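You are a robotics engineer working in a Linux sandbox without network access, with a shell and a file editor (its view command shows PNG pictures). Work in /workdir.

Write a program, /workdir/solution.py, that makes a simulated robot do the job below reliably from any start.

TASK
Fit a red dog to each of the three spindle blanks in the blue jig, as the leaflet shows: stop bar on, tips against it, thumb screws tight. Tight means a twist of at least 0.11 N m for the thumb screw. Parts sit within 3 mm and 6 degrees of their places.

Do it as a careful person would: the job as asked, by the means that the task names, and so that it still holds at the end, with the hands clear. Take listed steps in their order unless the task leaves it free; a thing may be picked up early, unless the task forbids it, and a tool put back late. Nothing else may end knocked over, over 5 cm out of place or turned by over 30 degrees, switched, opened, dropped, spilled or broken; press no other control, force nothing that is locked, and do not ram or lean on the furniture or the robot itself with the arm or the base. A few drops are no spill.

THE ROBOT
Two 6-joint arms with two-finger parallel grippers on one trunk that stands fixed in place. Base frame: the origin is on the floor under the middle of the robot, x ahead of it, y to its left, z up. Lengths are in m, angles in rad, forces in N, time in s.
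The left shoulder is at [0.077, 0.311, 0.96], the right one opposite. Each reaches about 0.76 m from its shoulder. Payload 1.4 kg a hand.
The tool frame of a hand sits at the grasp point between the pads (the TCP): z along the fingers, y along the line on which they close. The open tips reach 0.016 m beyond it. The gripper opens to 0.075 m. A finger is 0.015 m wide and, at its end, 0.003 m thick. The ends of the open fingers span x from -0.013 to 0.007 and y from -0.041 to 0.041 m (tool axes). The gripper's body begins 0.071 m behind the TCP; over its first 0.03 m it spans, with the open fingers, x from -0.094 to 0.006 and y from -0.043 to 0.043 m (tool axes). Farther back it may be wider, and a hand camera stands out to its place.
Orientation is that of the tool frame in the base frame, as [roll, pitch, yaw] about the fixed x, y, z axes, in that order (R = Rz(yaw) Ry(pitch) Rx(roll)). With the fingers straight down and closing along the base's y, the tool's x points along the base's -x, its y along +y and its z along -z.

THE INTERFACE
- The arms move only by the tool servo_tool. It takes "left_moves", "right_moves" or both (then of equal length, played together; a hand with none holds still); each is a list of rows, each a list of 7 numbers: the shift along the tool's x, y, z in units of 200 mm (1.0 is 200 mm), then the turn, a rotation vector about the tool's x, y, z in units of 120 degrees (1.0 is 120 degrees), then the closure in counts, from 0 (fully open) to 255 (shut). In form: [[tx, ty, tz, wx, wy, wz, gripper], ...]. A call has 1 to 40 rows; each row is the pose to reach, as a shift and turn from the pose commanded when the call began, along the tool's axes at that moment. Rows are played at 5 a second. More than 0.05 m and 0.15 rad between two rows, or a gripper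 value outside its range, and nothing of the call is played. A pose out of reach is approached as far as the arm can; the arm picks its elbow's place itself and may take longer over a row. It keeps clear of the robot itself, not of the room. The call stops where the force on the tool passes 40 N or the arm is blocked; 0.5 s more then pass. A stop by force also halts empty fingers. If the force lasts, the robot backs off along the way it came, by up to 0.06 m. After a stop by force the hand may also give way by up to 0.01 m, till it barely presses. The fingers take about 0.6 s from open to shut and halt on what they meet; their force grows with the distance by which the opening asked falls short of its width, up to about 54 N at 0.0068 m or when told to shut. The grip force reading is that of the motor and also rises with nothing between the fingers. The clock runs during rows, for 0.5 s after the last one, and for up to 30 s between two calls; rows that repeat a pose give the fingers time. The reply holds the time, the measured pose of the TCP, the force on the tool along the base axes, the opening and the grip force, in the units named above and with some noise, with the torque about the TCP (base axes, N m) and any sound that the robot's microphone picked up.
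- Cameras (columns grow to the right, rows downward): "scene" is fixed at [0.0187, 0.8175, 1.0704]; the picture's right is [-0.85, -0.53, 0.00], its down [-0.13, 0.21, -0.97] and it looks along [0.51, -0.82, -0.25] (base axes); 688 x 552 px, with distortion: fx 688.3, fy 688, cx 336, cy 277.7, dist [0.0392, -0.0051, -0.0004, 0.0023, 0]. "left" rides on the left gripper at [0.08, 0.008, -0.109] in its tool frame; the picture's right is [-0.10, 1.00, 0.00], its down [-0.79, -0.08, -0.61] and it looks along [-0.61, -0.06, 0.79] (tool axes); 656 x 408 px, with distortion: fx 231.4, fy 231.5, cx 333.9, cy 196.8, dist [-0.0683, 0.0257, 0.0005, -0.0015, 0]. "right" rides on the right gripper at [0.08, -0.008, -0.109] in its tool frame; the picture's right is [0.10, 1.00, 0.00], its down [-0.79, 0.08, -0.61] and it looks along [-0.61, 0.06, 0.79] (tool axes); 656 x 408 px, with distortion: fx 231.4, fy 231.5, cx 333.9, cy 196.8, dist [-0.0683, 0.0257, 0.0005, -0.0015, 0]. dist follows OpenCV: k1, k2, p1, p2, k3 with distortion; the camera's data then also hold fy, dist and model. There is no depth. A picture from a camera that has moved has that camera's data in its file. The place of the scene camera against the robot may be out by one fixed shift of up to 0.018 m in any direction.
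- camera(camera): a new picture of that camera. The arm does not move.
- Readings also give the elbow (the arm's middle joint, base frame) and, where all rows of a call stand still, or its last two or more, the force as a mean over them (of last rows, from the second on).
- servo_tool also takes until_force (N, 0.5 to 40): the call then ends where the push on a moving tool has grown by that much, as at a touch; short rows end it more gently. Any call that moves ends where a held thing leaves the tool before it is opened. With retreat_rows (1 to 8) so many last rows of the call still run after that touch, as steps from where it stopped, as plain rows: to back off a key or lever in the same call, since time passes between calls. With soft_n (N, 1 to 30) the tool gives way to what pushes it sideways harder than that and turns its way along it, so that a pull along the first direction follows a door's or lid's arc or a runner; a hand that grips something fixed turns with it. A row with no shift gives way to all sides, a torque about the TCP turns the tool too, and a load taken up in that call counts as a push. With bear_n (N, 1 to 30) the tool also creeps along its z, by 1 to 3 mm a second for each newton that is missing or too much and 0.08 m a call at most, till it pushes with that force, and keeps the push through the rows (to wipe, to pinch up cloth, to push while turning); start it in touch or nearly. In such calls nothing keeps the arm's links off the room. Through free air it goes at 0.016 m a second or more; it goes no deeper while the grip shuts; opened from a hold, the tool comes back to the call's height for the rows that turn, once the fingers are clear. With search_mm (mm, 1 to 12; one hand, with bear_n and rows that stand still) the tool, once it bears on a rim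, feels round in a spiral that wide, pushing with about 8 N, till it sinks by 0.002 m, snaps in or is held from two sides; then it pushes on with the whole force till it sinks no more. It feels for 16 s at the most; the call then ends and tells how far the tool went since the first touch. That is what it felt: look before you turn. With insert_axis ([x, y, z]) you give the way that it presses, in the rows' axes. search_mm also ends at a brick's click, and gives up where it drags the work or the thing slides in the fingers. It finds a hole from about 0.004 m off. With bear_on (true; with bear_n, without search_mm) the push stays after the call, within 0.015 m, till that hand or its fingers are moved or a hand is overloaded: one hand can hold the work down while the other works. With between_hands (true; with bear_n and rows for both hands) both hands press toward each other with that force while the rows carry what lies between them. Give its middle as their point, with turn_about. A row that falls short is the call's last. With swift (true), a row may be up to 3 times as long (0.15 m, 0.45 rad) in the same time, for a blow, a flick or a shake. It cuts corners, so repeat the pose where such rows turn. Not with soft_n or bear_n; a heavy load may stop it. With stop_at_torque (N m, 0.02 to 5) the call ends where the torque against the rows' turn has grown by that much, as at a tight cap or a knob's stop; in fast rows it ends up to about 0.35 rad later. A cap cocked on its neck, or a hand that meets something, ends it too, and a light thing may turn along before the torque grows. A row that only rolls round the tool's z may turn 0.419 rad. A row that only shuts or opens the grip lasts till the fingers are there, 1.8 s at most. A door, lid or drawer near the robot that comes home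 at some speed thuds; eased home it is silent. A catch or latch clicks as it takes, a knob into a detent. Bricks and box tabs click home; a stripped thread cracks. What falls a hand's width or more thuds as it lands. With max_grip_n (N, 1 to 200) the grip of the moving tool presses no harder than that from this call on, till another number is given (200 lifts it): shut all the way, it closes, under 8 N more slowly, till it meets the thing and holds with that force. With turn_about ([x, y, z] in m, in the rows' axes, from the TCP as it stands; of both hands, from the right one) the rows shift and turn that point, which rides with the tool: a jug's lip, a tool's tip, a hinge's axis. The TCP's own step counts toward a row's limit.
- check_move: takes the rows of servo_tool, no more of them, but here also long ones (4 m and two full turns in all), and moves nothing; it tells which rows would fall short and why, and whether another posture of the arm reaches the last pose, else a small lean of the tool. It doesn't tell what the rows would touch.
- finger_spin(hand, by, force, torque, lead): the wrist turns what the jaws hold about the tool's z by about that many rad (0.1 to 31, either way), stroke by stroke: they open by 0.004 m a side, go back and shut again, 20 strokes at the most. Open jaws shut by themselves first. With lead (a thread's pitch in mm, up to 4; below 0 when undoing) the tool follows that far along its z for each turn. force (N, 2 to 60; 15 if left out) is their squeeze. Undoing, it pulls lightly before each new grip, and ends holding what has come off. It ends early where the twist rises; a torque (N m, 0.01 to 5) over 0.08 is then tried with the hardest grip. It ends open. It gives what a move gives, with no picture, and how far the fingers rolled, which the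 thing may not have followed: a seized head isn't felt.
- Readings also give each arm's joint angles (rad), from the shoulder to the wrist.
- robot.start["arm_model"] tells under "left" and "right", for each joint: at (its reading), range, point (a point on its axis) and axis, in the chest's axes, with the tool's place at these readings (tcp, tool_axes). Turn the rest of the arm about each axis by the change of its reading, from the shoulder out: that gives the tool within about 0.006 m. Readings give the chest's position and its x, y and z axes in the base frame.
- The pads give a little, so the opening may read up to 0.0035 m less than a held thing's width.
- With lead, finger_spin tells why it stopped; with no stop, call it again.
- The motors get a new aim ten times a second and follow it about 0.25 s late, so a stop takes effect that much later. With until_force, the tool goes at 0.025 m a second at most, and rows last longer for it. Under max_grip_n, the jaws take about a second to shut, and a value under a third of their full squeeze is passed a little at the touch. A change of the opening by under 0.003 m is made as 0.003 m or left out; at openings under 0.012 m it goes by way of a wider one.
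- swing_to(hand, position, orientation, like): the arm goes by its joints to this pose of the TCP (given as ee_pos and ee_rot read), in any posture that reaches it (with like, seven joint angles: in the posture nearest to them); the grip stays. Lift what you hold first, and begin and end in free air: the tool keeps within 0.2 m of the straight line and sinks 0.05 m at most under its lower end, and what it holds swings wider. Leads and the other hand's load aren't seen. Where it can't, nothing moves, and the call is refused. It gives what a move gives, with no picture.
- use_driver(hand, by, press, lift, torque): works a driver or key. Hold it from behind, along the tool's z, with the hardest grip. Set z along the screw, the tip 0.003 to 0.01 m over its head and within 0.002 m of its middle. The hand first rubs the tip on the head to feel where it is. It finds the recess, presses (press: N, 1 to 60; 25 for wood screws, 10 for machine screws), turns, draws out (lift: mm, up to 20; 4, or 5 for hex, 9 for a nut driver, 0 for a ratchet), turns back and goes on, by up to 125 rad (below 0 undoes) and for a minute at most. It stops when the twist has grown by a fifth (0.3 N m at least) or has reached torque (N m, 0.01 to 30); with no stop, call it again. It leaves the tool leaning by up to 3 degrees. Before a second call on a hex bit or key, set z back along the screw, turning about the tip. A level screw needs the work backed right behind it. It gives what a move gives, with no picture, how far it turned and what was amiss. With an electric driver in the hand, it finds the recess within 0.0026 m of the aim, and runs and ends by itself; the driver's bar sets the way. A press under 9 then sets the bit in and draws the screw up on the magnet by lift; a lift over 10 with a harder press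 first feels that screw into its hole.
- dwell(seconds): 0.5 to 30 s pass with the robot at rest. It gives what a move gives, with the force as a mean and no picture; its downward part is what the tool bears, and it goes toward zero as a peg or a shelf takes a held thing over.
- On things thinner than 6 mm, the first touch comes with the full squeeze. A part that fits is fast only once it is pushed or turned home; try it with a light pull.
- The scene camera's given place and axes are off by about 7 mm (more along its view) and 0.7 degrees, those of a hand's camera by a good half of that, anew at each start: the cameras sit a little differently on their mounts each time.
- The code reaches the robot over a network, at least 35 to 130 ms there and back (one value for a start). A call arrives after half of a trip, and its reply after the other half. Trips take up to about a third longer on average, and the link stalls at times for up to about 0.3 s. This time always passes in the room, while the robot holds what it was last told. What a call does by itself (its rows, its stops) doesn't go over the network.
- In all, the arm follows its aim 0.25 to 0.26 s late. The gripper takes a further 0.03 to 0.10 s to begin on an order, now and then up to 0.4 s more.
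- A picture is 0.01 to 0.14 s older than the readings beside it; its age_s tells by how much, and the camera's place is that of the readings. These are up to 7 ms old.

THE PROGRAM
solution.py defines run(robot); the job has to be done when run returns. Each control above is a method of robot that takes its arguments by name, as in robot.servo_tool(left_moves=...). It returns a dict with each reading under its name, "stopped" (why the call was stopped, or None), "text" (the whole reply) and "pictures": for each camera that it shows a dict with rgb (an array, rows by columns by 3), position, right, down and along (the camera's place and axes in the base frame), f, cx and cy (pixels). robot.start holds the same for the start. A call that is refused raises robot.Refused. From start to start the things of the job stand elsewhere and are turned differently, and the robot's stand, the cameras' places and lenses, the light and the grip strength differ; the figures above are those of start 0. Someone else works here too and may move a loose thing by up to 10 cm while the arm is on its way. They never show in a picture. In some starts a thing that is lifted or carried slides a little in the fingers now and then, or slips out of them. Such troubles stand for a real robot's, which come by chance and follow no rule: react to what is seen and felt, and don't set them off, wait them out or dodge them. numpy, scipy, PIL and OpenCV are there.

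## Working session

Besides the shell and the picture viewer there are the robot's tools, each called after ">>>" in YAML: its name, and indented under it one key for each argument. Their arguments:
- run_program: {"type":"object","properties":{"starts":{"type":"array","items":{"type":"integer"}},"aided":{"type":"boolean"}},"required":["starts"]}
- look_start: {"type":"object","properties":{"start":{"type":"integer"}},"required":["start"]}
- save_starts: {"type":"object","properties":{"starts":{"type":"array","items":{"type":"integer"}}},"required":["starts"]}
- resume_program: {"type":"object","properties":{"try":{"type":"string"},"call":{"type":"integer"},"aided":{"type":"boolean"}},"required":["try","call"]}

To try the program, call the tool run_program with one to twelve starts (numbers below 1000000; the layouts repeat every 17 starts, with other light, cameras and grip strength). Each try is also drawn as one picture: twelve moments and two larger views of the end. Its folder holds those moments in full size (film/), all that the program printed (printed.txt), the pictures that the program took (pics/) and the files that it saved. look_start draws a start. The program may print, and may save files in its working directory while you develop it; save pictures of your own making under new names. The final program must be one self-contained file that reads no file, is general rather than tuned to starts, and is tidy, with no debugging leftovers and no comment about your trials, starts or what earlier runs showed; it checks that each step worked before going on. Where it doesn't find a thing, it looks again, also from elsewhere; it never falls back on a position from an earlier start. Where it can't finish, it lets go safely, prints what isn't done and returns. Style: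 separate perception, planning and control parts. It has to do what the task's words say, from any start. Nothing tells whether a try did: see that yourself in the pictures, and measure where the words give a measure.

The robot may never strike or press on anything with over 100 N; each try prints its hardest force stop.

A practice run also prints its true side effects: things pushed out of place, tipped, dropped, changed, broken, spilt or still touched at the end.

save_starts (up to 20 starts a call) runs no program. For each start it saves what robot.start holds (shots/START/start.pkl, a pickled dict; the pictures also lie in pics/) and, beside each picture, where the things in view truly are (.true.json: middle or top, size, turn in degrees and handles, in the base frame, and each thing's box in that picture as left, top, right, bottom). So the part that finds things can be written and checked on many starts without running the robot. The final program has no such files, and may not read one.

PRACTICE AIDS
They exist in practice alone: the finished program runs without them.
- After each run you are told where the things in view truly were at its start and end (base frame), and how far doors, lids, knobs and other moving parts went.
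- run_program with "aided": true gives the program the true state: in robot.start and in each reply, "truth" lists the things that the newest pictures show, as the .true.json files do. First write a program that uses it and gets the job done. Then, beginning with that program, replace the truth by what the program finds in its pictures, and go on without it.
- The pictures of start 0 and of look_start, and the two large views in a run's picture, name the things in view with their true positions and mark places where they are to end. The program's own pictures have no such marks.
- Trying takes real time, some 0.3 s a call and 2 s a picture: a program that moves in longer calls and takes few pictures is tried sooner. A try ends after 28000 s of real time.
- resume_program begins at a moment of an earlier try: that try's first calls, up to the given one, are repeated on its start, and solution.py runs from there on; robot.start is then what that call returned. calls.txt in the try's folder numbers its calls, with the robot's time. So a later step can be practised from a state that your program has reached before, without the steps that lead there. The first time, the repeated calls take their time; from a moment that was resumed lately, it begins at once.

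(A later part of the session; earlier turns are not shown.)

```bash
cd /workdir; cat src/00_head.py src/10_geometry.py src/20_models.py
```

```text
"""Fits three carrier dogs to three spindle blanks in the setting jig.

Order of work: stop bar, dogs, blanks, thumb screws. The hand cameras locate every
thing by fitting its outline, and the jig serves as the target that calibrates them.
Lengths are in metres and angles in radians, except in the drawings of the things (mm).
A pose is a 4 x 4 matrix in the base frame; a twist is a rotation vector and a shift.
"""
import contextlib
import copy
import itertools
from dataclasses import dataclass

import cv2
import numpy as np
from scipy.spatial import ConvexHull, cKDTree
from scipy.spatial.transform import Rotation

MM = 0.001
DEG = np.pi / 180
X, Y, Z = np.eye(3)
SIDES = ('left', 'right')
TABLE_TOP = 0.74
inv = np.linalg.inv
norm = np.linalg.norm


class Setback(Exception):
    """A step did not work out."""
# ======================================================================================
# Geometry and kinematics
# ======================================================================================

def unit(v):
    v = np.asarray(v, float)
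    return v / (norm(v, axis=-1, keepdims=True) + 1e-12)


def across(axis):
    """Two unit vectors square to an axis and to each other."""
    first = unit(np.cross(axis, np.eye(3)[np.argmin(np.abs(axis))]))
    return first, np.cross(unit(axis), first)


def shift(vector):
    """The pose of a shift, or the poses of many."""
    vector = np.asarray(vector, float)
    pose = np.tile(np.eye(4), vector.shape[:-1] + (1, 1))
    pose[..., :3, 3] = vector
    return pose


def turn(axis, angle=1.0):
    """The pose of a turn about an axis through the origin, or the poses of many."""
    vector = np.asarray(angle, float)[..., None] * np.asarray(axis, float)
    pose = np.tile(np.eye(4), vector.shape[:-1] + (1, 1))
    matrices = Rotation.from_rotvec(vector.reshape(-1, 3)).as_matrix()
    pose[..., :3, :3] = matrices.reshape(vector.shape[:-1] + (3, 3))
    return pose


def carry(pose, points):
    return np.asarray(points, float) @ pose[:3, :3].T + pose[:3, 3]


def nudge(pose, twist):
    """Turns a pose about its own origin and shifts it, both along the base axes."""
    moved = turn(twist[:3]) @ pose
    moved[:3, 3] = pose[:3, 3] + twist[3:]
    return moved


def swivel(pose, point, spin):
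    """Turns a pose about a point of the base frame."""
    return shift(point) @ turn(spin) @ shift(-point) @ pose


def twist_between(start, end):
    """The twist that nudges one pose, or many, to others."""
    change = end[..., :3, :3] @ np.swapaxes(start[..., :3, :3], -1, -2)
    spin = Rotation.from_matrix(change.reshape(-1, 3, 3)).as_rotvec().reshape(change.shape[:-1])
    return np.concatenate([spin, end[..., :3, 3] - start[..., :3, 3]], -1)


def angle_between(a, b):
    return np.arccos(np.clip(np.sum(unit(a) * unit(b), axis=-1), -1, 1))


def heading(vector):
    return np.arctan2(vector[..., 1], vector[..., 0])


def grid(*axes):
    return np.stack(np.meshgrid(*axes, indexing='ij'), -1).reshape(-1, len(axes))


FINGERS_DOWN = turn(Y, np.pi)
UPPER_ARM, FOREARM = 0.264, np.hypot(0.245, 0.06)
ELBOW_STRAIGHT = np.pi / 2 - np.arctan2(0.245, 0.06)
WRIST_DROP = 0.074
WRIST_TO_TCP = np.array([-0.044, 0, -0.1663])
JOINT_LOW = np.array([-2.583, -1.535, ELBOW_STRAIGHT, -1.535, 0.035, -2.059])
JOINT_HIGH = np.array([3.019, 2.059, 3.054, 1.535, 3.106, 2.059])
LINK_MASSES = ((1.2, (0, 0, 0.13)), (0.9, (0.12, 0, 0.05)), (0.45, (0, 0, -0.05)),
               (0.4, (0, 0, -0.02)), (0.75, (-0.035, 0, -0.1)))


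def mirror(side):
    return 1 if side == 'left' else -1


class Chain:
    """The kinematics of one arm on a trunk that may stand a little askew."""

    def __init__(self, side, trunk=np.eye(4), offsets=np.zeros(6)):
        self.sign, self.offsets = mirror(side), offsets
        self.base = shift(0.96 * Z) @ trunk @ shift([0.06, 0.3 * self.sign, 0])

    def moved(self, pose):
        chain = copy.copy(self)
        chain.base = pose @ self.base
        return chain

    def links(self, joints):
        """Poses of shoulder, elbow, forearm end, wrist and tool."""
        q = np.moveaxis(np.asarray(joints, float), -1, 0)
        shoulder = self.base @ turn(Z, -self.sign * q[0]) @ shift(0.02 * X) @ turn(Y, q[1])
        elbow = shoulder @ shift(UPPER_ARM * Z) @ turn(Y, q[2] - np.pi / 2)
        forearm = elbow @ shift([0.245, 0, 0.06]) @ turn(Y, q[3] - np.pi / 2)
        wrist = forearm @ shift(-WRIST_DROP * Z) @ turn(X, self.sign * (q[4] - np.pi / 2))
        tool = wrist @ turn(Z, self.sign * q[5]) @ shift(WRIST_TO_TCP) @ FINGERS_DOWN
        return shoulder, elbow, forearm, wrist, tool

    def tool(self, joints):
        return self.links(joints)[-1]

    def joints(self, pose):
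        """Joint angles that give a tool pose (or many); not a number where it is out of reach."""
        hand = inv(self.base) @ pose @ FINGERS_DOWN
        wrist = hand[..., :3, 3] - hand[..., :3, :3] @ WRIST_TO_TCP
        bearing = heading(wrist)
        local = turn(Z, -bearing) @ hand
        swing = np.arcsin(np.clip(-local[..., 1, 2], -1, 1))
        pitch = np.arctan2(local[..., 0, 2], local[..., 2, 2])
        roll = np.arctan2(local[..., 1, 0], local[..., 1, 1])
        out = np.hypot(wrist[..., 0], wrist[..., 1]) - 0.02 + WRIST_DROP * np.sin(pitch)
        up = wrist[..., 2] + WRIST_DROP * np.cos(pitch)
        cosine = (out ** 2 + up ** 2 - UPPER_ARM ** 2 - FOREARM ** 2) / (2 * UPPER_ARM * FOREARM)
        bend = np.arccos(np.where(np.abs(cosine) <= 1, cosine, np.nan))
        lean = np.arctan2(out, up) - np.arctan2(FOREARM * np.sin(bend),
                                                UPPER_ARM + FOREARM * np.cos(bend))
        elbow = bend + ELBOW_STRAIGHT
        return np.stack([-self.sign * bearing, lean, elbow, pitch - lean - elbow + np.pi,
                         self.sign * swing + np.pi / 2, self.sign * roll], -1)

    def room(self, joints):
        """How far the joints are from their limits and the elbow is from straight."""
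        room = np.minimum(joints - self.offsets - JOINT_LOW, JOINT_HIGH + self.offsets - joints)
        room[..., 2] -= 0.4
        return np.nan_to_num(room.min(-1), nan=-1.0)

    def jacobian(self, joints):
        """The tool's twist per radian of each joint, a row to a joint."""
        tools = self.tool(np.asarray(joints)[..., None, :] + 1e-5 * np.eye(7, 6))
        return twist_between(tools[..., 6:, :, :], tools[..., :6, :, :]) / 1e-5

    def weight_torques(self, joints):
        """Roughly the torques that the arm's own weight puts on its joints."""
        links = self.links(np.asarray(joints)[..., None, :] + 1e-4 * np.eye(7, 6))
        energy = sum(9.8 * mass * (link @ (*middle, 1))[..., 2]
                     for link, (mass, middle) in zip(links, LINK_MASSES))
        return (energy[..., 6:] - energy[..., :6]) / 1e-4
# ======================================================================================
# Models of the things
# ======================================================================================

class Shape:
    """A drawing made in mm and kept in m: edges for the cameras, convex solids for clearance.

    An edge point with a radius stands for the flank of a cylinder around that point.
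    """

    def __init__(self, step):
        self.step = step
        self.strokes, self.solids, self.corners, self.colours = [], [], [], []

    def stroke(self, points, directions, radius=0.0):
        number = np.full(len(points), len(self.strokes))
        self.strokes.append((points * MM, np.broadcast_to(directions, points.shape),
                             np.full(len(points), radius * MM), number))

    def line(self, start, end, radius=0.0):
        start, end = np.array(start, float), np.array(end, float)
        count = max(1, round(norm(end - start) / self.step))
        share = (np.arange(count)[:, None] + 0.5) / count
        self.stroke(start + share * (end - start), unit(end - start), radius)

    def chain(self, points, closed=True):
        for k in range(len(points) - (not closed)):
            self.line(points[k], points[(k + 1) % len(points)])

    def arc(self, centre, plane, radius, first=0.0, last=2 * np.pi):
        count = max(8, round((last - first) * radius / self.step))
        angle = first + (np.arange(count)[:, None] + 0.5) * (last - first) / count
        u, v = plane
        self.stroke(centre + radius * (np.cos(angle) * u + np.sin(angle) * v),
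                    np.cos(angle) * v - np.sin(angle) * u)

    def solid(self, points, colour=None):
        hull = ConvexHull(np.array(points, float))
        self.solids.append(np.unique(hull.equations.round(5), axis=0) * [1, 1, 1, MM])
        self.corners.append(hull.points[hull.vertices] * MM)
        self.colours.append(colour)

    def prism(self, outline, offset, foot=True):
        near = np.array(outline, float)
        if foot:
            self.chain(near)
        self.chain(near + offset)
        for corner in near:
            self.line(corner, corner + offset)

    def box(self, x, y, z, foot=False, colour=None):
        outline = [(x[i], y[j], z[0]) for i, j in ((0, 0), (1, 0), (1, 1), (0, 1))]
        self.prism(outline, (z[1] - z[0]) * Z, foot)
        self.solid(grid(x, y, z), colour)

    def cylinder(self, start, end, radius, colour=None):
        u, v = across(np.subtract(end, start))
        angle = np.arange(16)[:, None] * np.pi / 8
        rim = radius * (np.cos(angle) * u + np.sin(angle) * v)
        self.solid(np.r_[start + rim, end + rim], colour)

    def rod(self, start, end, radius, rims=(True, True), colour=None):
        for flank in (radius, -radius):
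            self.line(start, end, flank)
        for drawn, centre in zip(rims, (start, end)):
            if drawn:
                self.arc(centre, across(np.subtract(end, start)), radius)
        self.cylinder(start, end, radius, colour)

    def notched_plate(self, place, thickness, half_length, foot, top, pitch, half_width, depth):
        """An upright plate with three V notches; place maps (along, through, up) to a point."""
        crest = [(-half_length, top)]
        for middle in (-pitch, 0, pitch):
            crest += [(middle - half_width, top), (middle, top - depth), (middle + half_width, top)]
        crest += [(half_length, top)]
        outline = [(-half_length, foot)] + crest + [(half_length, foot)]
        self.prism([place(a, 0, up) for a, up in outline],
                   np.subtract(place(0, thickness, 0), place(0, 0, 0)))
        for k in range(0, 12, 3):
            tooth = crest[max(k - 1, 0):k + 3]
            tooth += [(tooth[0][0], 0), (tooth[-1][0], 0)]
            self.solid([place(a, t, up) for a, up in tooth for t in (0, thickness)])

    def finish(self):
        if self.strokes:
            self.points, self.directions, self.radii, self.numbers = (
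                np.concatenate(column) for column in zip(*self.strokes))
        self.spheres = [(c.mean(0), norm(c - c.mean(0), axis=1).max()) for c in self.corners]
        every = np.concatenate(self.corners)
        self.low, self.high = every.min(0), every.max(0)
        self.middle, self.size = (self.low + self.high) / 2, norm(self.high - self.low) / 2
        return self

    def skin(self, spacing):
        """Points spread over the faces of the solids, and the solid that each lies on."""
        points, owners = [], []
        for number, corners in enumerate(self.corners):
            spread = []
            for a, b, c in corners[ConvexHull(corners).simplices]:
                count = int(max(norm(b - a), norm(c - a), norm(c - b)) / spacing * 2) + 1
                shares = grid(*[np.linspace(0, 1, count + 1)] * 2)
                spread.append(a + shares[shares.sum(1) < 1.001] @ [b - a, c - a])
            spread = np.concatenate(spread)
            kept = np.unique((spread / spacing).round(), axis=0, return_index=True)[1]
            points.append(np.r_[corners, spread[kept]])
            owners.append(np.full(len(points[-1]), number))
        return np.concatenate(points), np.concatenate(owners)

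    def edge_points(self, eye, chosen=slice(None)):
        """Where the edges lie for an eye at a point of the shape's frame."""
        points, directions = self.points[chosen], self.directions[chosen]
        radii = self.radii[chosen, None]
        sight = eye - points
        sight -= directions * np.sum(sight * directions, axis=1, keepdims=True)
        sine = np.clip(np.abs(radii) / (norm(sight, axis=1, keepdims=True) + 1e-9), 0, 1)
        sight = unit(sight)
        return (points + radii * np.sqrt(1 - sine ** 2) * np.cross(directions, sight)
                + np.abs(radii) * sine * sight)

    def hides(self, eye, points, swell):
        """Which points the solids hide from an eye, all in the shape's frame."""
        hidden = np.zeros(len(points), bool)
        rays = points - eye
        lengths = norm(rays, axis=1) + 1e-9
        for planes, (centre, radius) in zip(self.solids, self.spheres):
            along = np.clip(rays @ (centre - eye) / lengths ** 2, 0, 1)
            near = np.nonzero(norm(eye + along[:, None] * rays - centre, axis=1)
                              < radius + abs(swell))[0]
            if len(near):
                slope = rays[near] @ planes[:, :3].T
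                slope[slope == 0] = 1e-12
                crossing = (swell - planes[:, :3] @ eye - planes[:, 3]) / slope
                enters = np.where(slope < 0, crossing, 0).max(1)
                leaves = np.where(slope > 0, crossing, 1).min(1)
                hidden[near] |= np.maximum(enters, 0) < np.minimum(leaves, 1)
        return hidden

    def distances(self, points, limit):
        """Distance of each point from the solids, up to a limit; below zero inside."""
        result = np.full(len(points), limit)
        near = np.nonzero(((points > self.low - limit) & (points < self.high + limit)).all(1))[0]
        if len(near):
            for planes in self.solids:
                outside = (points[near] @ planes[:, :3].T + planes[:, 3]).max(1)
                result[near] = np.minimum(result[near], outside)
        return result


SLOT_X = (55.0, 0.0, -55.0)
SLOT_TOP, PIN_BLOCK_TOP, PIN_TOP, BORE_HEIGHT, BLANK_HEIGHT = 47.0, 44.0, 72.5, 59.1, 58.2
PIN_X, PIN_Y = 27.5, 26.0
BOARD_TOP, DOG_RAIL_TOP, SCREW_RAIL_TOP = 10.0, 46.0, 32.0
RAIL_X = (60.0, 0.0, -60.0)
RACK_Y, RACK_HEIGHT = (-50.0, 0.0, 50.0), 30.0
DOG_TOP, DOG_TAIL, DOG_ON_EDGE = 16.4, 45.0, 78.3 * DEG
HEAD_RADIUS, HEAD_HEIGHT, COLLAR_END, SCREW_LENGTH = 10.9, 11.0, 15.4, 34.6
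BLANK_LENGTH, BLANK_COLLAR = 140.0, 115.0
LEVEL = (X, Y)


def draw_jig():
    """Origin on the table under the middle slot; x along the slots, y toward the pins."""
    shape = Shape(2.5)
    shape.box((-94.4, 94.4), (-127.5, 51.3), (0, 11.6), colour='blue')
    shape.box((-74.9, 74.9), (-11.05, 11.05), (11.6, SLOT_TOP), colour='blue')
    shape.box((-74.9, 74.9), (18.1, 33.7), (11.6, PIN_BLOCK_TOP), colour='blue')
    for x in SLOT_X:
        shape.chain([(x + 3.33 * i, 6.28 * j, SLOT_TOP)
                     for i, j in ((-1, -1), (1, -1), (1, 1), (-1, 1))])
    for x in (-PIN_X, PIN_X):
        shape.rod((x, PIN_Y, PIN_BLOCK_TOP), (x, PIN_Y, PIN_TOP - 1.6), 4, (False, True))
        shape.arc((x, PIN_Y, PIN_TOP), LEVEL, 2.5)
    for face in (-30.1, -92.15):
        shape.notched_plate(lambda a, t, up: (a, face + t, up), 6.25, 71.1, 11.6, 59.7,
                            SLOT_X[0], 6.94, 7.1)
    for x, y in grid((-85.15, 85.15), (-118.25, 42.05)):
        shape.arc((x, y, 14), LEVEL, 4.36)
    return shape.finish()


def draw_dog_board(stocked):
    """Origin on the table under the middle dog; x along the rails."""
    shape = Shape(3)
    for x in RAIL_X if stocked else ():
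        shape.rod((x - 5.9, 0, DOG_RAIL_TOP + 12), (x + 5.9, 0, DOG_RAIL_TOP + 12), 12.1, colour='red')
    shape.box((-100, 100), (-105, 105), (0, BOARD_TOP), colour='wood')
    shape.box((-85, 85), (-14, 14), (BOARD_TOP, DOG_RAIL_TOP), colour='wood')
    shape.box((-85, 85), (-84, -56), (BOARD_TOP, SCREW_RAIL_TOP), colour='wood')
    for x in RAIL_X:
        shape.arc((x, -70, SCREW_RAIL_TOP), LEVEL, 3.4)
    return shape.finish()


def draw_blank_board(stocked):
    """Origin on the table under the middle blank; x along the blanks, toward their collars."""
    shape = Shape(3)
    for y in RACK_Y if stocked else ():
        tip = np.array([-BLANK_LENGTH / 2, y, RACK_HEIGHT])
        shape.rod(tip, tip + BLANK_COLLAR * X, 4, (True, False), 'steel')
        shape.rod(tip + BLANK_COLLAR * X, tip + BLANK_LENGTH * X, 5.8, colour='steel')
    shape.box((-100, 100), (-105, 105), (0, BOARD_TOP), colour='wood')
    for face in (-54, 30):
        shape.notched_plate(lambda a, t, up: (face + t, a, up), 8, 66, BOARD_TOP, 31.4,
                            RACK_Y[2], 6.9, 7.0)
    return shape.finish()


def draw_leaflet():
    """Origin on the table under the middle of the sheet's lower edge; x away from the reader."""
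    shape = Shape(6)
    sheet = [(0, -210, 2), (0, 210, 2), (138, 210, 265), (138, -210, 265)]
    shape.chain(sheet)
    shape.solid(sheet + [(4, -210, 0), (4, 210, 0), (190, -210, 0), (190, 210, 0)], 'white')
    return shape.finish()


def draw_bar():
    """Origin in the middle; y along the bar, z along its holes."""
    shape = Shape(2)
    shape.box((-8, 8), (-70, 70), (-11, 11), foot=True, colour='yellow')
    for y, z in grid((-PIN_X, PIN_X), (-11, 11)):
        shape.arc((0, y, z), LEVEL, 4.27)
    return shape.finish()


def draw_dog():
    """Origin in the bore; x along the bore, z toward the threaded hole."""
    shape = Shape(1)
    half, radius, boss, tail = 5.9, 12.1, 7.05, 3.0
    upper, lower = np.arccos(boss / radius), np.arccos(tail / radius)
    for x in (-half, half):
        shape.arc((x, 0, 0), (Y, Z), radius, -lower, upper)
        shape.arc((x, 0, 0), (Y, Z), radius, np.pi - upper, np.pi + lower)
        shape.arc((x, 0, 0), (Y, Z), 4.3)
        for sign in (-1, 1):
            shape.line((x, sign * boss, radius * np.sin(upper)), (x, sign * boss, DOG_TOP))
            shape.line((x, sign * tail, -radius * np.sin(lower)), (x, sign * tail, -DOG_TAIL))
    shape.rod((-half, 0, 0), (half, 0, 0), radius, (False, False), 'red')
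    for width, z in ((boss, DOG_TOP), (tail, -DOG_TAIL)):
        shape.chain([(i * half, j * width, z) for i, j in ((-1, -1), (1, -1), (1, 1), (-1, 1))])
        shape.solid(grid((-half, half), (-width, width), (0, z)), 'red')
    shape.arc((0, 0, DOG_TOP), LEVEL, 2.8)
    return shape.finish()


def draw_blank():
    """Origin in the middle; z from the tip toward the collar."""
    shape = Shape(1.5)
    half = BLANK_LENGTH / 2
    shape.rod((1 - half) * Z, (BLANK_COLLAR - half) * Z, 4, (True, False), 'steel')
    shape.rod((BLANK_COLLAR - half) * Z, (half - 1.4) * Z, 5.8, colour='steel')
    for end, chamfer, radius in ((-half, -1, 3), (half, 1.4, 4.4)):
        shape.arc(end * Z, LEVEL, radius)
        shape.cylinder((end - chamfer) * Z, end * Z, radius, 'steel')
    return shape.finish()


def draw_screw():
    """Origin in the middle of the head; z from the tip toward the head."""
    shape = Shape(1)
    top = HEAD_HEIGHT / 2
    shape.rod(top * Z, -top * Z, HEAD_RADIUS, colour='yellow')
    shape.rod(-top * Z, (top - COLLAR_END) * Z, 5.2, (False, True), 'yellow')
    shape.rod((top - COLLAR_END) * Z, (top - SCREW_LENGTH) * Z, 2.5, (False, True), 'steel')
    return shape.finish()


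def draw_furniture():
    """The table, the robot's own stand and the cabinet to its right, in the base frame."""
    shape = Shape(10)
    shape.solid(grid((150, 1200), (-900, 900), (600, TABLE_TOP / MM)))
    shape.solid(grid((-200, 150), (-450, 450), (600, 930)))
    shape.solid(grid((430, 1200), (-1200, -560), (600, 1100)))
    return shape.finish()


def draw_unknown():
    """Where things may stand before the table has been surveyed, in the base frame."""
    shape = Shape(10)
    shape.solid(grid((150, 1200), (-900, 900), (600, 785)))
    shape.solid([(x, y, z) for x, z in ((680, 740), (800, 1010), (1200, 740), (1200, 1010))
                 for y in (-900, 900)])
    return shape.finish()


# Rows of z, back edge x, inner face y and outer face y, measured from the pad.
FINGER_PROFILE = np.array([(16, -3, 0, 3.2), (4, -16.7, 0.4, 5.2), (-8, -26.9, 0.9, 6.9),
                           (-30, -45.4, 2, 15.4), (-48, -62, 2.8, 22.6), (-66, -94, 3.7, 25)])


def draw_finger(sign):
    """One finger in the tool frame, with the gripper shut."""
    shape = Shape(1.2)
    z, back, inner, outer = FINGER_PROFILE.T
    front = 6.8 + (16 - z) * 0.01
    shape.chain(np.c_[front, sign * outer, z][:5], closed=False)
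    shape.chain(np.c_[back, sign * (inner - 0.2), z][:4], closed=False)
    shape.chain(np.c_[front, sign * (inner - 0.2), z][1:], closed=False)
    shape.line((front[0], sign * 0.7, z[0]), (front[0], sign * 2.7, z[0]))
    shape.line((front[0] - 1, 0, z[0]), (back[0], 0, z[0]))
    rings = [[(front[k], sign * inner[k], z[k]), (front[k], sign * outer[k], z[k]),
              (back[k], sign * inner[k], z[k]), (back[k], sign * max(3, 0.6 * outer[k]), z[k])]
             for k in range(len(z))]
    for upper, lower in zip(rings, rings[1:]):
        shape.solid(upper + lower)
    return shape.finish()


def draw_hand():
    """The gripper's body and the wrist, in the tool frame."""
    shape = Shape(5)
    shape.solid(grid((-94, 7), (-50, 50), (-101, -64)))
    shape.cylinder((-44, 0, -101), (-44, 0, -200), 38)
    return shape.finish()


def draw_camera():
    """The hand camera and its stalk, in the tool frame."""
    shape = Shape(5)
    shape.solid(carry(turn(Y, -37.6 * DEG), grid((-15, 15), (-23, 23), (-28, 2))) + (80, 0, -109))
    shape.cylinder((85, 0, -118), (-10, 0, -125), 9)
    return shape.finish()


def draw_link(*points):
    shape = Shape(10)
    for start, end in zip(points, points[1:]):
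        shape.cylinder(start, end, 42)
    return shape.finish()


SHAPES = {'jig': draw_jig(), 'dog board': draw_dog_board(False),
          'full dog board': draw_dog_board(True), 'blank board': draw_blank_board(False),
          'full blank board': draw_blank_board(True),
          'leaflet': draw_leaflet(), 'bar': draw_bar(), 'dog': draw_dog(), 'blank': draw_blank(),
          'screw': draw_screw(), 'furniture': draw_furniture(), 'hand': draw_hand(),
          'camera': draw_camera(), 'finger+': draw_finger(1), 'finger-': draw_finger(-1),
          'unknown': draw_unknown(), 'upper arm': draw_link((0, 0, 0), (0, 0, 290)),
          'forearm': draw_link((-30, 0, 0), (50, 0, 60), (280, 0, 60)),
          'wrist': draw_link((0, 0, 20), (0, 0, -100))}
SKINS = {kind: SHAPES[kind].skin(spacing * MM) for kind, spacing in (
    ('bar', 4), ('dog', 3), ('blank', 3), ('screw', 2.5), ('finger+', 4), ('finger-', 4),
    ('hand', 12), ('camera', 8), ('jig', 12), ('dog board', 12), ('blank board', 12),
    ('full dog board', 12), ('full blank board', 12),
    ('leaflet', 30), ('upper arm', 40), ('forearm', 30), ('wrist', 20))}


@dataclass(eq=False)
class Thing:
    kind: str
    pose: np.ndarray
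    seated: bool = False

    @property
    def shape(self):
        return SHAPES[self.kind]

    @property
    def middle(self):
        return carry(self.pose, self.shape.middle)

    def at(self, pose):
        return Thing(self.kind, pose)


def hand_things(pose, gap):
    """Fingers, body and camera of a hand at a tool pose."""
    return [Thing('finger+', pose @ shift(gap / 2 * Y)), Thing('finger-', pose @ shift(-gap / 2 * Y)),
            Thing('hand', pose), Thing('camera', pose)]


def arm_things(chain, joints, gap):
    *links, _, tool = chain.links(joints)
    return hand_things(tool, gap) + [Thing(kind, pose) for kind, pose
                                     in zip(('upper arm', 'forearm', 'wrist'), links)]


FURNITURE = Thing('furniture', np.eye(4))


def skin_of(things):
    return np.concatenate([carry(thing.pose, SKINS[thing.kind][0]) for thing in things])


def distances(points, things, limit):
    """The distance of each point from the nearest of some things, up to a limit."""
    low, high = points.min(0) - limit, points.max(0) + limit
    least = np.full(len(points), limit)
    for thing in things:
        middle = thing.middle
        if norm(middle - np.clip(middle, low, high)) < thing.shape.size:
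            least = np.minimum(least, thing.shape.distances(carry(inv(thing.pose), points), limit))
    return least
```

```bash
cd /workdir; cat src/40_scene.py
```

```text
# ======================================================================================
# Perception: the things on the table
# ======================================================================================

@dataclass
class Kind:
    """What to expect of a kind of thing: number, colour, and the ways in which it can lie."""
    count: int
    colour: str
    attitudes: tuple = (np.eye(4),)
    period: float = 360 * DEG
    area: float = 0.0


FITTINGS = {'jig': Kind(1, 'blue', area=0.004), 'leaflet': Kind(1, 'white', area=0.01),
            'dog board': Kind(1, 'wood', area=0.006), 'blank board': Kind(1, 'wood', area=0.006)}
PARTS = {'bar': Kind(1, 'yellow', (np.eye(4), turn(Y, 90 * DEG)), 180 * DEG, 4e-4),
         'dog': Kind(3, 'red', (np.eye(4), turn(Y, 90 * DEG), turn(X, DOG_ON_EDGE)), 360 * DEG, 8e-5),
         'screw': Kind(3, 'yellow', tuple(turn(Y, np.array([0, 45, 70, 93, 180]) * DEG)),
                       360 * DEG, 8e-5),
         'blank': Kind(3, 'steel', (turn(Y, 90 * DEG),), 360 * DEG, 3e-4)}
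BOARDS = ('dog board', 'blank board')
WORK_AREA = np.array([(0.2, -0.62), (0.95, 0.66)])
SETTLED = stiffness(np.array([0.02, 0.02, 0.3]) * DEG, np.array([1, 1, 0.02]) * MM)
STRAYING_CAMERA = stiffness(0.6 * DEG, 3 * MM)
ON_TABLE = stiffness(np.array([0.02, 0.02, 10]) * DEG, np.array([15, 15, 0.02]) * MM)


def on_level(shot, pixel, height):
    ray = shot.ray(pixel)
    return shot.eye + ray * (height - shot.eye[2]) / min(ray[2], -1e-3)


def in_work_area(point):
    return bool(np.all((point[:2] > WORK_AREA[0]) & (point[:2] < WORK_AREA[1])))


def best_few(guesses, count, distance, angle):
    """The best rated of (rating, pose) pairs, leaving out those that are nearly alike."""
    kept = []
    for _, pose in sorted(guesses, key=lambda guess: -guess[0]):
        twists = [twist_between(pose, other) for other in kept]
        if all(norm(t[:3]) > angle or norm(t[3:]) > distance for t in twists):
            kept.append(pose)
            if len(kept) == count:
                break
    return kept


def try_poses(shots, kind, poses, offsets, scenery, slack):
    """Rates each pose at the best of some offsets."""
    guesses = []
    for pose in poses:
        ratings = rate_guesses(shots, Thing(kind, pose), offsets, scenery, slack)
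        guesses.append((ratings.max(), shift(offsets[ratings.argmax()]) @ pose))
    return guesses


def free_notches(things):
    """The poses of blanks in those notches of their board in which none is known to lie."""
    places = [board.pose @ shift(np.array([0, y, RACK_HEIGHT]) * MM) @ turn(Y, 90 * DEG)
              for board in things if board.kind == 'blank board' for y in RACK_Y]
    return [place for place in places
            if all(norm(thing.middle - place[:3, 3]) > 0.03 for thing in things if thing.kind == 'blank')]


class Scene:
    """All that is known to be on the table; a held part is not among it."""

    def __init__(self):
        self.things = []

    def all(self, *kinds):
        return [thing for thing in self.things if thing.kind in kinds]

    def one(self, kind):
        return next(iter(self.all(kind)), None)

    def loose(self, kind):
        return [part for part in self.all(kind) if not part.seated]

    def others(self, *things):
        return [thing for thing in self.things if thing not in things]

    def blobs(self, shot, kind, height):
        """Area and middle pixel of the patches of a kind's colour that nothing known explains."""
        alike = [thing for thing in self.things
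                 if thing.kind == 'leaflet' or kind.colour in thing.shape.colours]
        mask = shot.colour(kind.colour) & ~shot.covered & ~shot.silhouette(alike + shot.bystanders, 4)
        mask = cv2.morphologyEx(mask.astype(np.uint8), cv2.MORPH_CLOSE, np.ones((3, 3)))
        _, _, boxes, middles = cv2.connectedComponentsWithStats(mask)
        found = []
        for count, pixel in zip(boxes[1:, cv2.CC_STAT_AREA], middles[1:]):
            if count > 25:
                point = on_level(shot, pixel, height)
                depth = (point - shot.eye) @ shot.pose[:3, 2]
                if in_work_area(point) and count * (depth / shot.lens[0, 0]) ** 2 > kind.area:
                    found.append((count, pixel))
        return found

    def close_in(self, shot, name, pose, scenery):
        """Fits the jig, a board or the leaflet to one picture, from within a centimetre."""
        near = np.arange(-12, 13, 2) * MM
        _, pose = max(try_poses([shot], name, pose @ turn(Z, np.arange(-6, 7, 2) * DEG),
                                grid(near, near, [0]), scenery, 2), key=lambda guess: guess[0])
        fit = align([shot], [Thing(name, pose)], [ON_TABLE], scenery, (8, 6, 4, 3, 2, 2),
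                    [10 * ROUGH_CAMERA])
        enough = fit.support[0] / (fit.support[0] + 0.05 * len(SHAPES[name].points))
        seen = inv(fit.poses[0]) @ fit.poses[1]
        colours = colour_match([shot], Thing(name, shot.pose @ seen), scenery)
        return fit.match[0] * enough * min(1.0, 0.5 + min(colours.values())), pose, seen

    def find_fittings(self, names, shot):
        """Looks for the jig, or for the boards, in each near patch of their colour."""
        height, wide = TABLE_TOP + 0.02, np.arange(-90, 91, 9) * MM
        for _, pixel in sorted(self.blobs(shot, FITTINGS[names[0]], height),
                               key=lambda blob: -blob[0])[:3]:
            anchor = np.r_[on_level(shot, pixel, height)[:2], TABLE_TOP]
            if all(self.one(name) for name in names) or norm(anchor - shot.eye) > 0.5:
                continue
            rated = []
            for name in names:
                looks = 'full ' + name if name in BOARDS else name
                poses = (shift(anchor) @ turn(Z, np.arange(0, 360, 8) * DEG)
                         @ shift(-SHAPES[name].middle * [1, 1, 0]))
                coarse = try_poses([shot], looks, poses, grid(wide, wide, [0]), self.things, 5)
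                poses = best_few(coarse, 5, 1.0, 20 * DEG)
                rated += [(*self.close_in(shot, looks, pose, self.things)[:2], name)
                          for pose in poses + [pose @ turn(Z, np.pi) for pose in poses[:2]]]
            rated.sort(key=lambda entry: -entry[0])
            quality, pose, name = rated[0]
            runner_up = max(rival for rival, other, kind in rated
                            if kind != name or other[:3, 0] @ pose[:3, 0] < 0.9)
            self.note('fitting', name, quality, [(round(runner_up,2),)])
            if quality > max(0.62, runner_up + 0.06) and not self.one(name):
                self.things.append(Thing(name, pose))

    def find_leaflet(self, shots):
        """Looks for the white sheet that stands behind the work."""
        behind = grid((0.75, 0.85), np.arange(-0.4, 0.41, 0.1), TABLE_TOP + np.array([0, 0.1, 0.2]))
        views = sorted(shots, key=lambda shot: -shot.cells(shot.pixels(behind))[2].sum())[:9]
        poses = shift([0.75, 0, TABLE_TOP]) @ turn(Z, np.arange(-35, 36, 5) * DEG)
        offsets = grid(np.arange(-150, 151, 8), np.arange(-400, 401, 12), [0]) * MM
        guesses = try_poses(views, 'leaflet', poses, offsets, self.things, 5)
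        fits = [align(views, [Thing('leaflet', pose)], [ON_TABLE], self.things, (12, 9, 7, 5, 4, 3))
                for pose in best_few(guesses, 4, 0.03, 2 * DEG)]
        fit = max(fits, key=lambda fit: fit.match[0])
        self.note('leaflet', fit.match, fit.support, len(views))
        if fit.match[0] > 0.55:
            self.things.append(Thing('leaflet', fit.poses[-1]))

    def note(self, *a):
        pass

    def sight(self, shot, fitting, spread):
        """A fitting's pose as one picture shows it, for the calibration; None if unclear."""
        scenery = self.others(fitting)
        wide = np.linspace(-spread, spread, 2 * round(spread / 0.006) + 1)
        guesses = try_poses([shot], fitting.kind, fitting.pose @ turn(Z, np.array([-5, 0, 5]) * DEG),
                            grid(wide, wide, [0]), scenery, 4)
        quality, _, seen = max((self.close_in(shot, fitting.kind, pose, scenery)
                                for pose in best_few(guesses, 2, 0.012, 1)), key=lambda e: e[0])
        self.note('sight', shot.side, fitting.kind, round(quality, 2))
        if quality < 0.58:
            return None
        fit = align([shot], [fitting.at(shot.pose @ seen)], [FIXED], (), (3, 2), [ROUGH_CAMERA])
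        return Sighting(shot.readings, fitting, inv(fit.poses[0]) @ shot.pose @ seen, fit.weights[0])

    def register(self, shots):
        """Corrects the camera poses by the jig and the boards, and forgets a board that has gone."""
        marks = self.all('jig', 'dog board', 'blank board')
        fit = align(shots, marks, [FIXED if m.kind == 'jig' else SETTLED for m in marks],
                    self.others(*marks))
        gone = [mark for mark, match, support in zip(marks, fit.match, fit.support)
                if mark.kind != 'jig' and match < 0.35 and support > 0.4 * len(mark.shape.points)]
        if gone:
            self.things = self.others(*gone)
            for shot in shots:
                self.find_fittings(BOARDS, shot)
            return
        for shot, pose, weight in zip(shots, fit.poses, fit.weights):
            shot.pose, shot.weight = pose, weight
        for mark, pose, match in zip(marks, fit.poses[len(shots):], fit.match):
            if mark.kind in BOARDS and match > 0.6:
                mark.pose = pose

    def measure(self, shots, part, weight=FREE, reaches=(5, 3, 2, 2)):
        """Fits a part; gives its pose, the quality of the fit and the edge points behind it."""
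        scenery = self.others(part)
        fit = align(shots, [part], [weight], scenery, reaches)
        part = part.at(fit.poses[-1])
        colour = colour_match(shots, part, scenery)[PARTS[part.kind].colour]
        quality = fit.match[0] * min(1.0, colour / 0.75)
        if abs(part.pose[2, 2]) < 0.9:
            sunk = -distances(skin_of([part]), self.all(*FITTINGS) + [FURNITURE], 0.0).min()
            quality *= np.interp(sunk / MM, (2.5, 7), (1, 0.6))
        return part.pose, quality, fit.support[0]

    def shows(self, shot, part):
        return len(outline(shot, shot.pose, part, self.others(part))[0]) > 50

    def locate(self, shot, scenery=()):
        """Corrects a camera's pose by the jig, what is seated on it and the boards."""
        marks = self.all('jig', *BOARDS) + [part for part in self.all('bar', 'dog', 'blank') if part.seated]
        scenery, start = self.others(*marks) + list(scenery), shot.pose
        weights = [SETTLED if mark.kind in BOARDS else FIXED for mark in marks]

        def fit_from(pose):
            shot.pose = pose
            fit = align([shot], marks, weights, scenery, (6, 4, 3, 2, 2), [STRAYING_CAMERA])
            return fit.match @ fit.support / (fit.support.sum() + 10), fit

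        fits = [fit_from(start)]
        if fits[0][0] < 0.75:
            offsets = grid(*[np.arange(-14, 15, 2) * MM] * 3)
            ratings = sum(rate_guesses([shot], mark, offsets, self.others(mark), 2) for mark in marks[:3])
            fits += map(fit_from, best_few(zip(ratings, shift(-offsets) @ start), 3, 0.005, 1))
        match, fit = max(fits, key=lambda entry: entry[0])
        self.note('locate', shot.side, [m for m, _ in fits], fit.support, twist_between(start, fit.poses[0]))
        shot.pose, shot.weight = (fit.poses[0], fit.weights[0]) if match > 0.5 else (start, STRAYING_CAMERA)

    def track(self, shots, part, weight, others=()):
        """Fits a part from where it is expected, else from the best of some other poses."""
        scenery = self.others(part)
        fits = [align(shots, [part], [weight], scenery, (3, 3, 2, 2))]
        if fits[0].match[0] < 0.85:
            near = np.arange(-6, 7, 1.5) * MM
            guesses = try_poses(shots, part.kind, [part.pose, *others], grid(near, near, near), scenery, 1)
            fits += [align(shots, [part.at(pose)], [weight], scenery, (3, 3, 2, 2))
                     for pose in best_few(guesses, 4, 0.002, 3 * DEG)]
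        fit = max(fits, key=lambda fit: fit.match[0] * fit.support[0] / (fit.support[0] + 10)
                  - 10 * norm((fit.poses[-1] - part.pose)[:3, 3]))
        self.note('track', part.kind, [(f.match[0].round(2), f.support[0]) for f in fits], twist_between(part.pose, fit.poses[-1]))
        if fit.match[0] < 0.5 or fit.support[0] < 20:
            return False
        part.pose = fit.poses[-1]
        for shot, pose in zip(shots, fit.poses):
            shot.pose = pose
        return True

    def gauge_along(self, shots, part, pose, distances):
        """Moves a part to the likeliest of some distances along a pose's z, and gives that."""
        for shot in shots:
            self.locate(shot)
        ratings = rate_guesses(shots, part.at(pose), np.outer(distances, pose[:3, 2]), self.others(part), 1)
        part.pose = pose @ shift(distances[ratings.argmax()] * Z)
        return distances[ratings.argmax()]

    def spot(self, shot, pixel, shots, colour):
        """The point on a pixel's ray that has a colour in all pictures that show it."""
        points = np.array([on_level(shot, pixel, TABLE_TOP + h) for h in np.arange(4, 110, 2) * MM])
        free = np.min([t.shape.distances(carry(inv(t.pose), points), 0.05)
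                       for t in self.all(*FITTINGS) + [FURNITURE]], axis=0)
        votes = np.where(unhidden(shot.eye, points, self.all(*FITTINGS)) & (free > 2 * MM), 0, -9.0)
        votes -= np.abs(free - 11 * MM) / 0.05
        for other in shots:
            row, column, inside = other.cells(other.pixels(points))
            density = other.cached(colour, lambda: cv2.GaussianBlur(
                other.colour(colour).astype(np.float32), (0, 0), 4))
            seen = inside & unhidden(other.eye, points, self.all(*FITTINGS))
            votes += np.where(seen, density[row, column], 0.3)
        return points[votes.argmax()]

    def part_guesses(self, name, anchor, shots):
        kind, guesses = PARTS[name], []
        long = SHAPES[name].size > 0.05
        near, wide = np.arange(-4, 5, 2) * MM, np.arange(-8, 9, 2) * MM
        for attitude in kind.attitudes:
            upright_screw = name == 'screw' and abs(attitude[2, 2]) > 0.99
            yaws = np.arange(0, 1e-3 if upright_screw else kind.period, (6 if long else 15) * DEG)
            for pose in shift(anchor) @ turn(Z, yaws) @ attitude:
                lengthwise = pose[:3, np.argmax(SHAPES[name].high - SHAPES[name].low)]
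                slides = np.arange(-48, 49, 4) * MM if long else np.arange(-12, 13, 4) * MM
                offsets = (slides[:, None, None] * lengthwise + grid(near, near, near[::2])).reshape(-1, 3)
                if name == 'screw':
                    offsets = grid(wide, wide, wide[1:-1])
                guesses += try_poses(shots, name, [pose], offsets, self.things, 3 if long else 1)
        return best_few(guesses, 5, 0.01, 25 * DEG)

    def adopt(self, name, poses, shots):
        """Takes in the best fit from some first guesses, if it is good, and gives it."""
        fits = [self.measure(shots, Thing(name, pose), reaches=(7, 5, 3, 2, 2)) for pose in poses]
        pose, quality, support = max(fits, key=lambda fit: fit[1] * fit[2] / (fit[2] + 30))
        self.note('adopt', name, quality, support, pstr(pose))
        if quality < 0.45 or support < 50:
            return None
        self.things.append(Thing(name, pose))
        return self.things[-1]

    def find_parts(self, name, shots, wanted):
        """Looks for parts of a kind until the scene has the wanted number."""
        kind, tried = PARTS[name], []
        for _ in range(8):
            if len(self.all(name)) >= wanted:
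                return
            blobs = sorted(((count, shot, pixel) for shot in shots
                            for count, pixel in self.blobs(shot, kind, TABLE_TOP + 0.02)),
                           key=lambda blob: -blob[0])
            anchors = (self.spot(shot, pixel, shots, kind.colour) for _, shot, pixel in blobs)
            anchor = next((a for a in anchors if all(norm(a - b) > 0.012 for b in tried)), None)
            if anchor is None:
                return
            tried.append(anchor)
            views = self.best_views(anchor, shots)
            self.adopt(name, self.part_guesses(name, anchor, views), views)

    def best_views(self, point, shots, count=3):
        """The nearest shots that show a point."""
        showing = [shot for shot in shots if shot.cells(shot.pixels(point))[2]
                   and unhidden(shot.eye, point[None] + 5 * MM * Z, self.all(*FITTINGS))[0]]
        return sorted(showing or shots, key=lambda shot: norm(shot.eye - point))[:count]

    def find_racked_blanks(self, shots, wanted):
        for place in free_notches(self.things):
            if len(self.all('blank')) < wanted:
                views = self.best_views(place[:3, 3], shots)
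                slides = np.arange(-30, 31, 2)[:, None] * MM * place[:3, 2]
                guesses = try_poses(views, 'blank', [place, place @ turn(X, np.pi)], slides,
                                    self.things, 1)
                self.adopt('blank', [pose for _, pose in guesses], views)

    def update(self, shots, wanted):
        """Brings the scene up to date with new pictures; wanted tells the parts not in a hand."""
        self.register(shots)
        for part in self.all(*PARTS):
            views = [shot for shot in shots if norm(shot.eye - part.middle) < 0.32]
            if views and not part.seated:
                pose, quality, support = self.measure(views, part)
                if support > 80 and quality < 0.35:
                    self.things.remove(part)
                elif support > 80 and quality > 0.5 and len(views) > 1:
                    part.pose = pose
        self.find_racked_blanks(shots, wanted['blank'])
        for name in PARTS:
            self.find_parts(name, shots, wanted[name])
```

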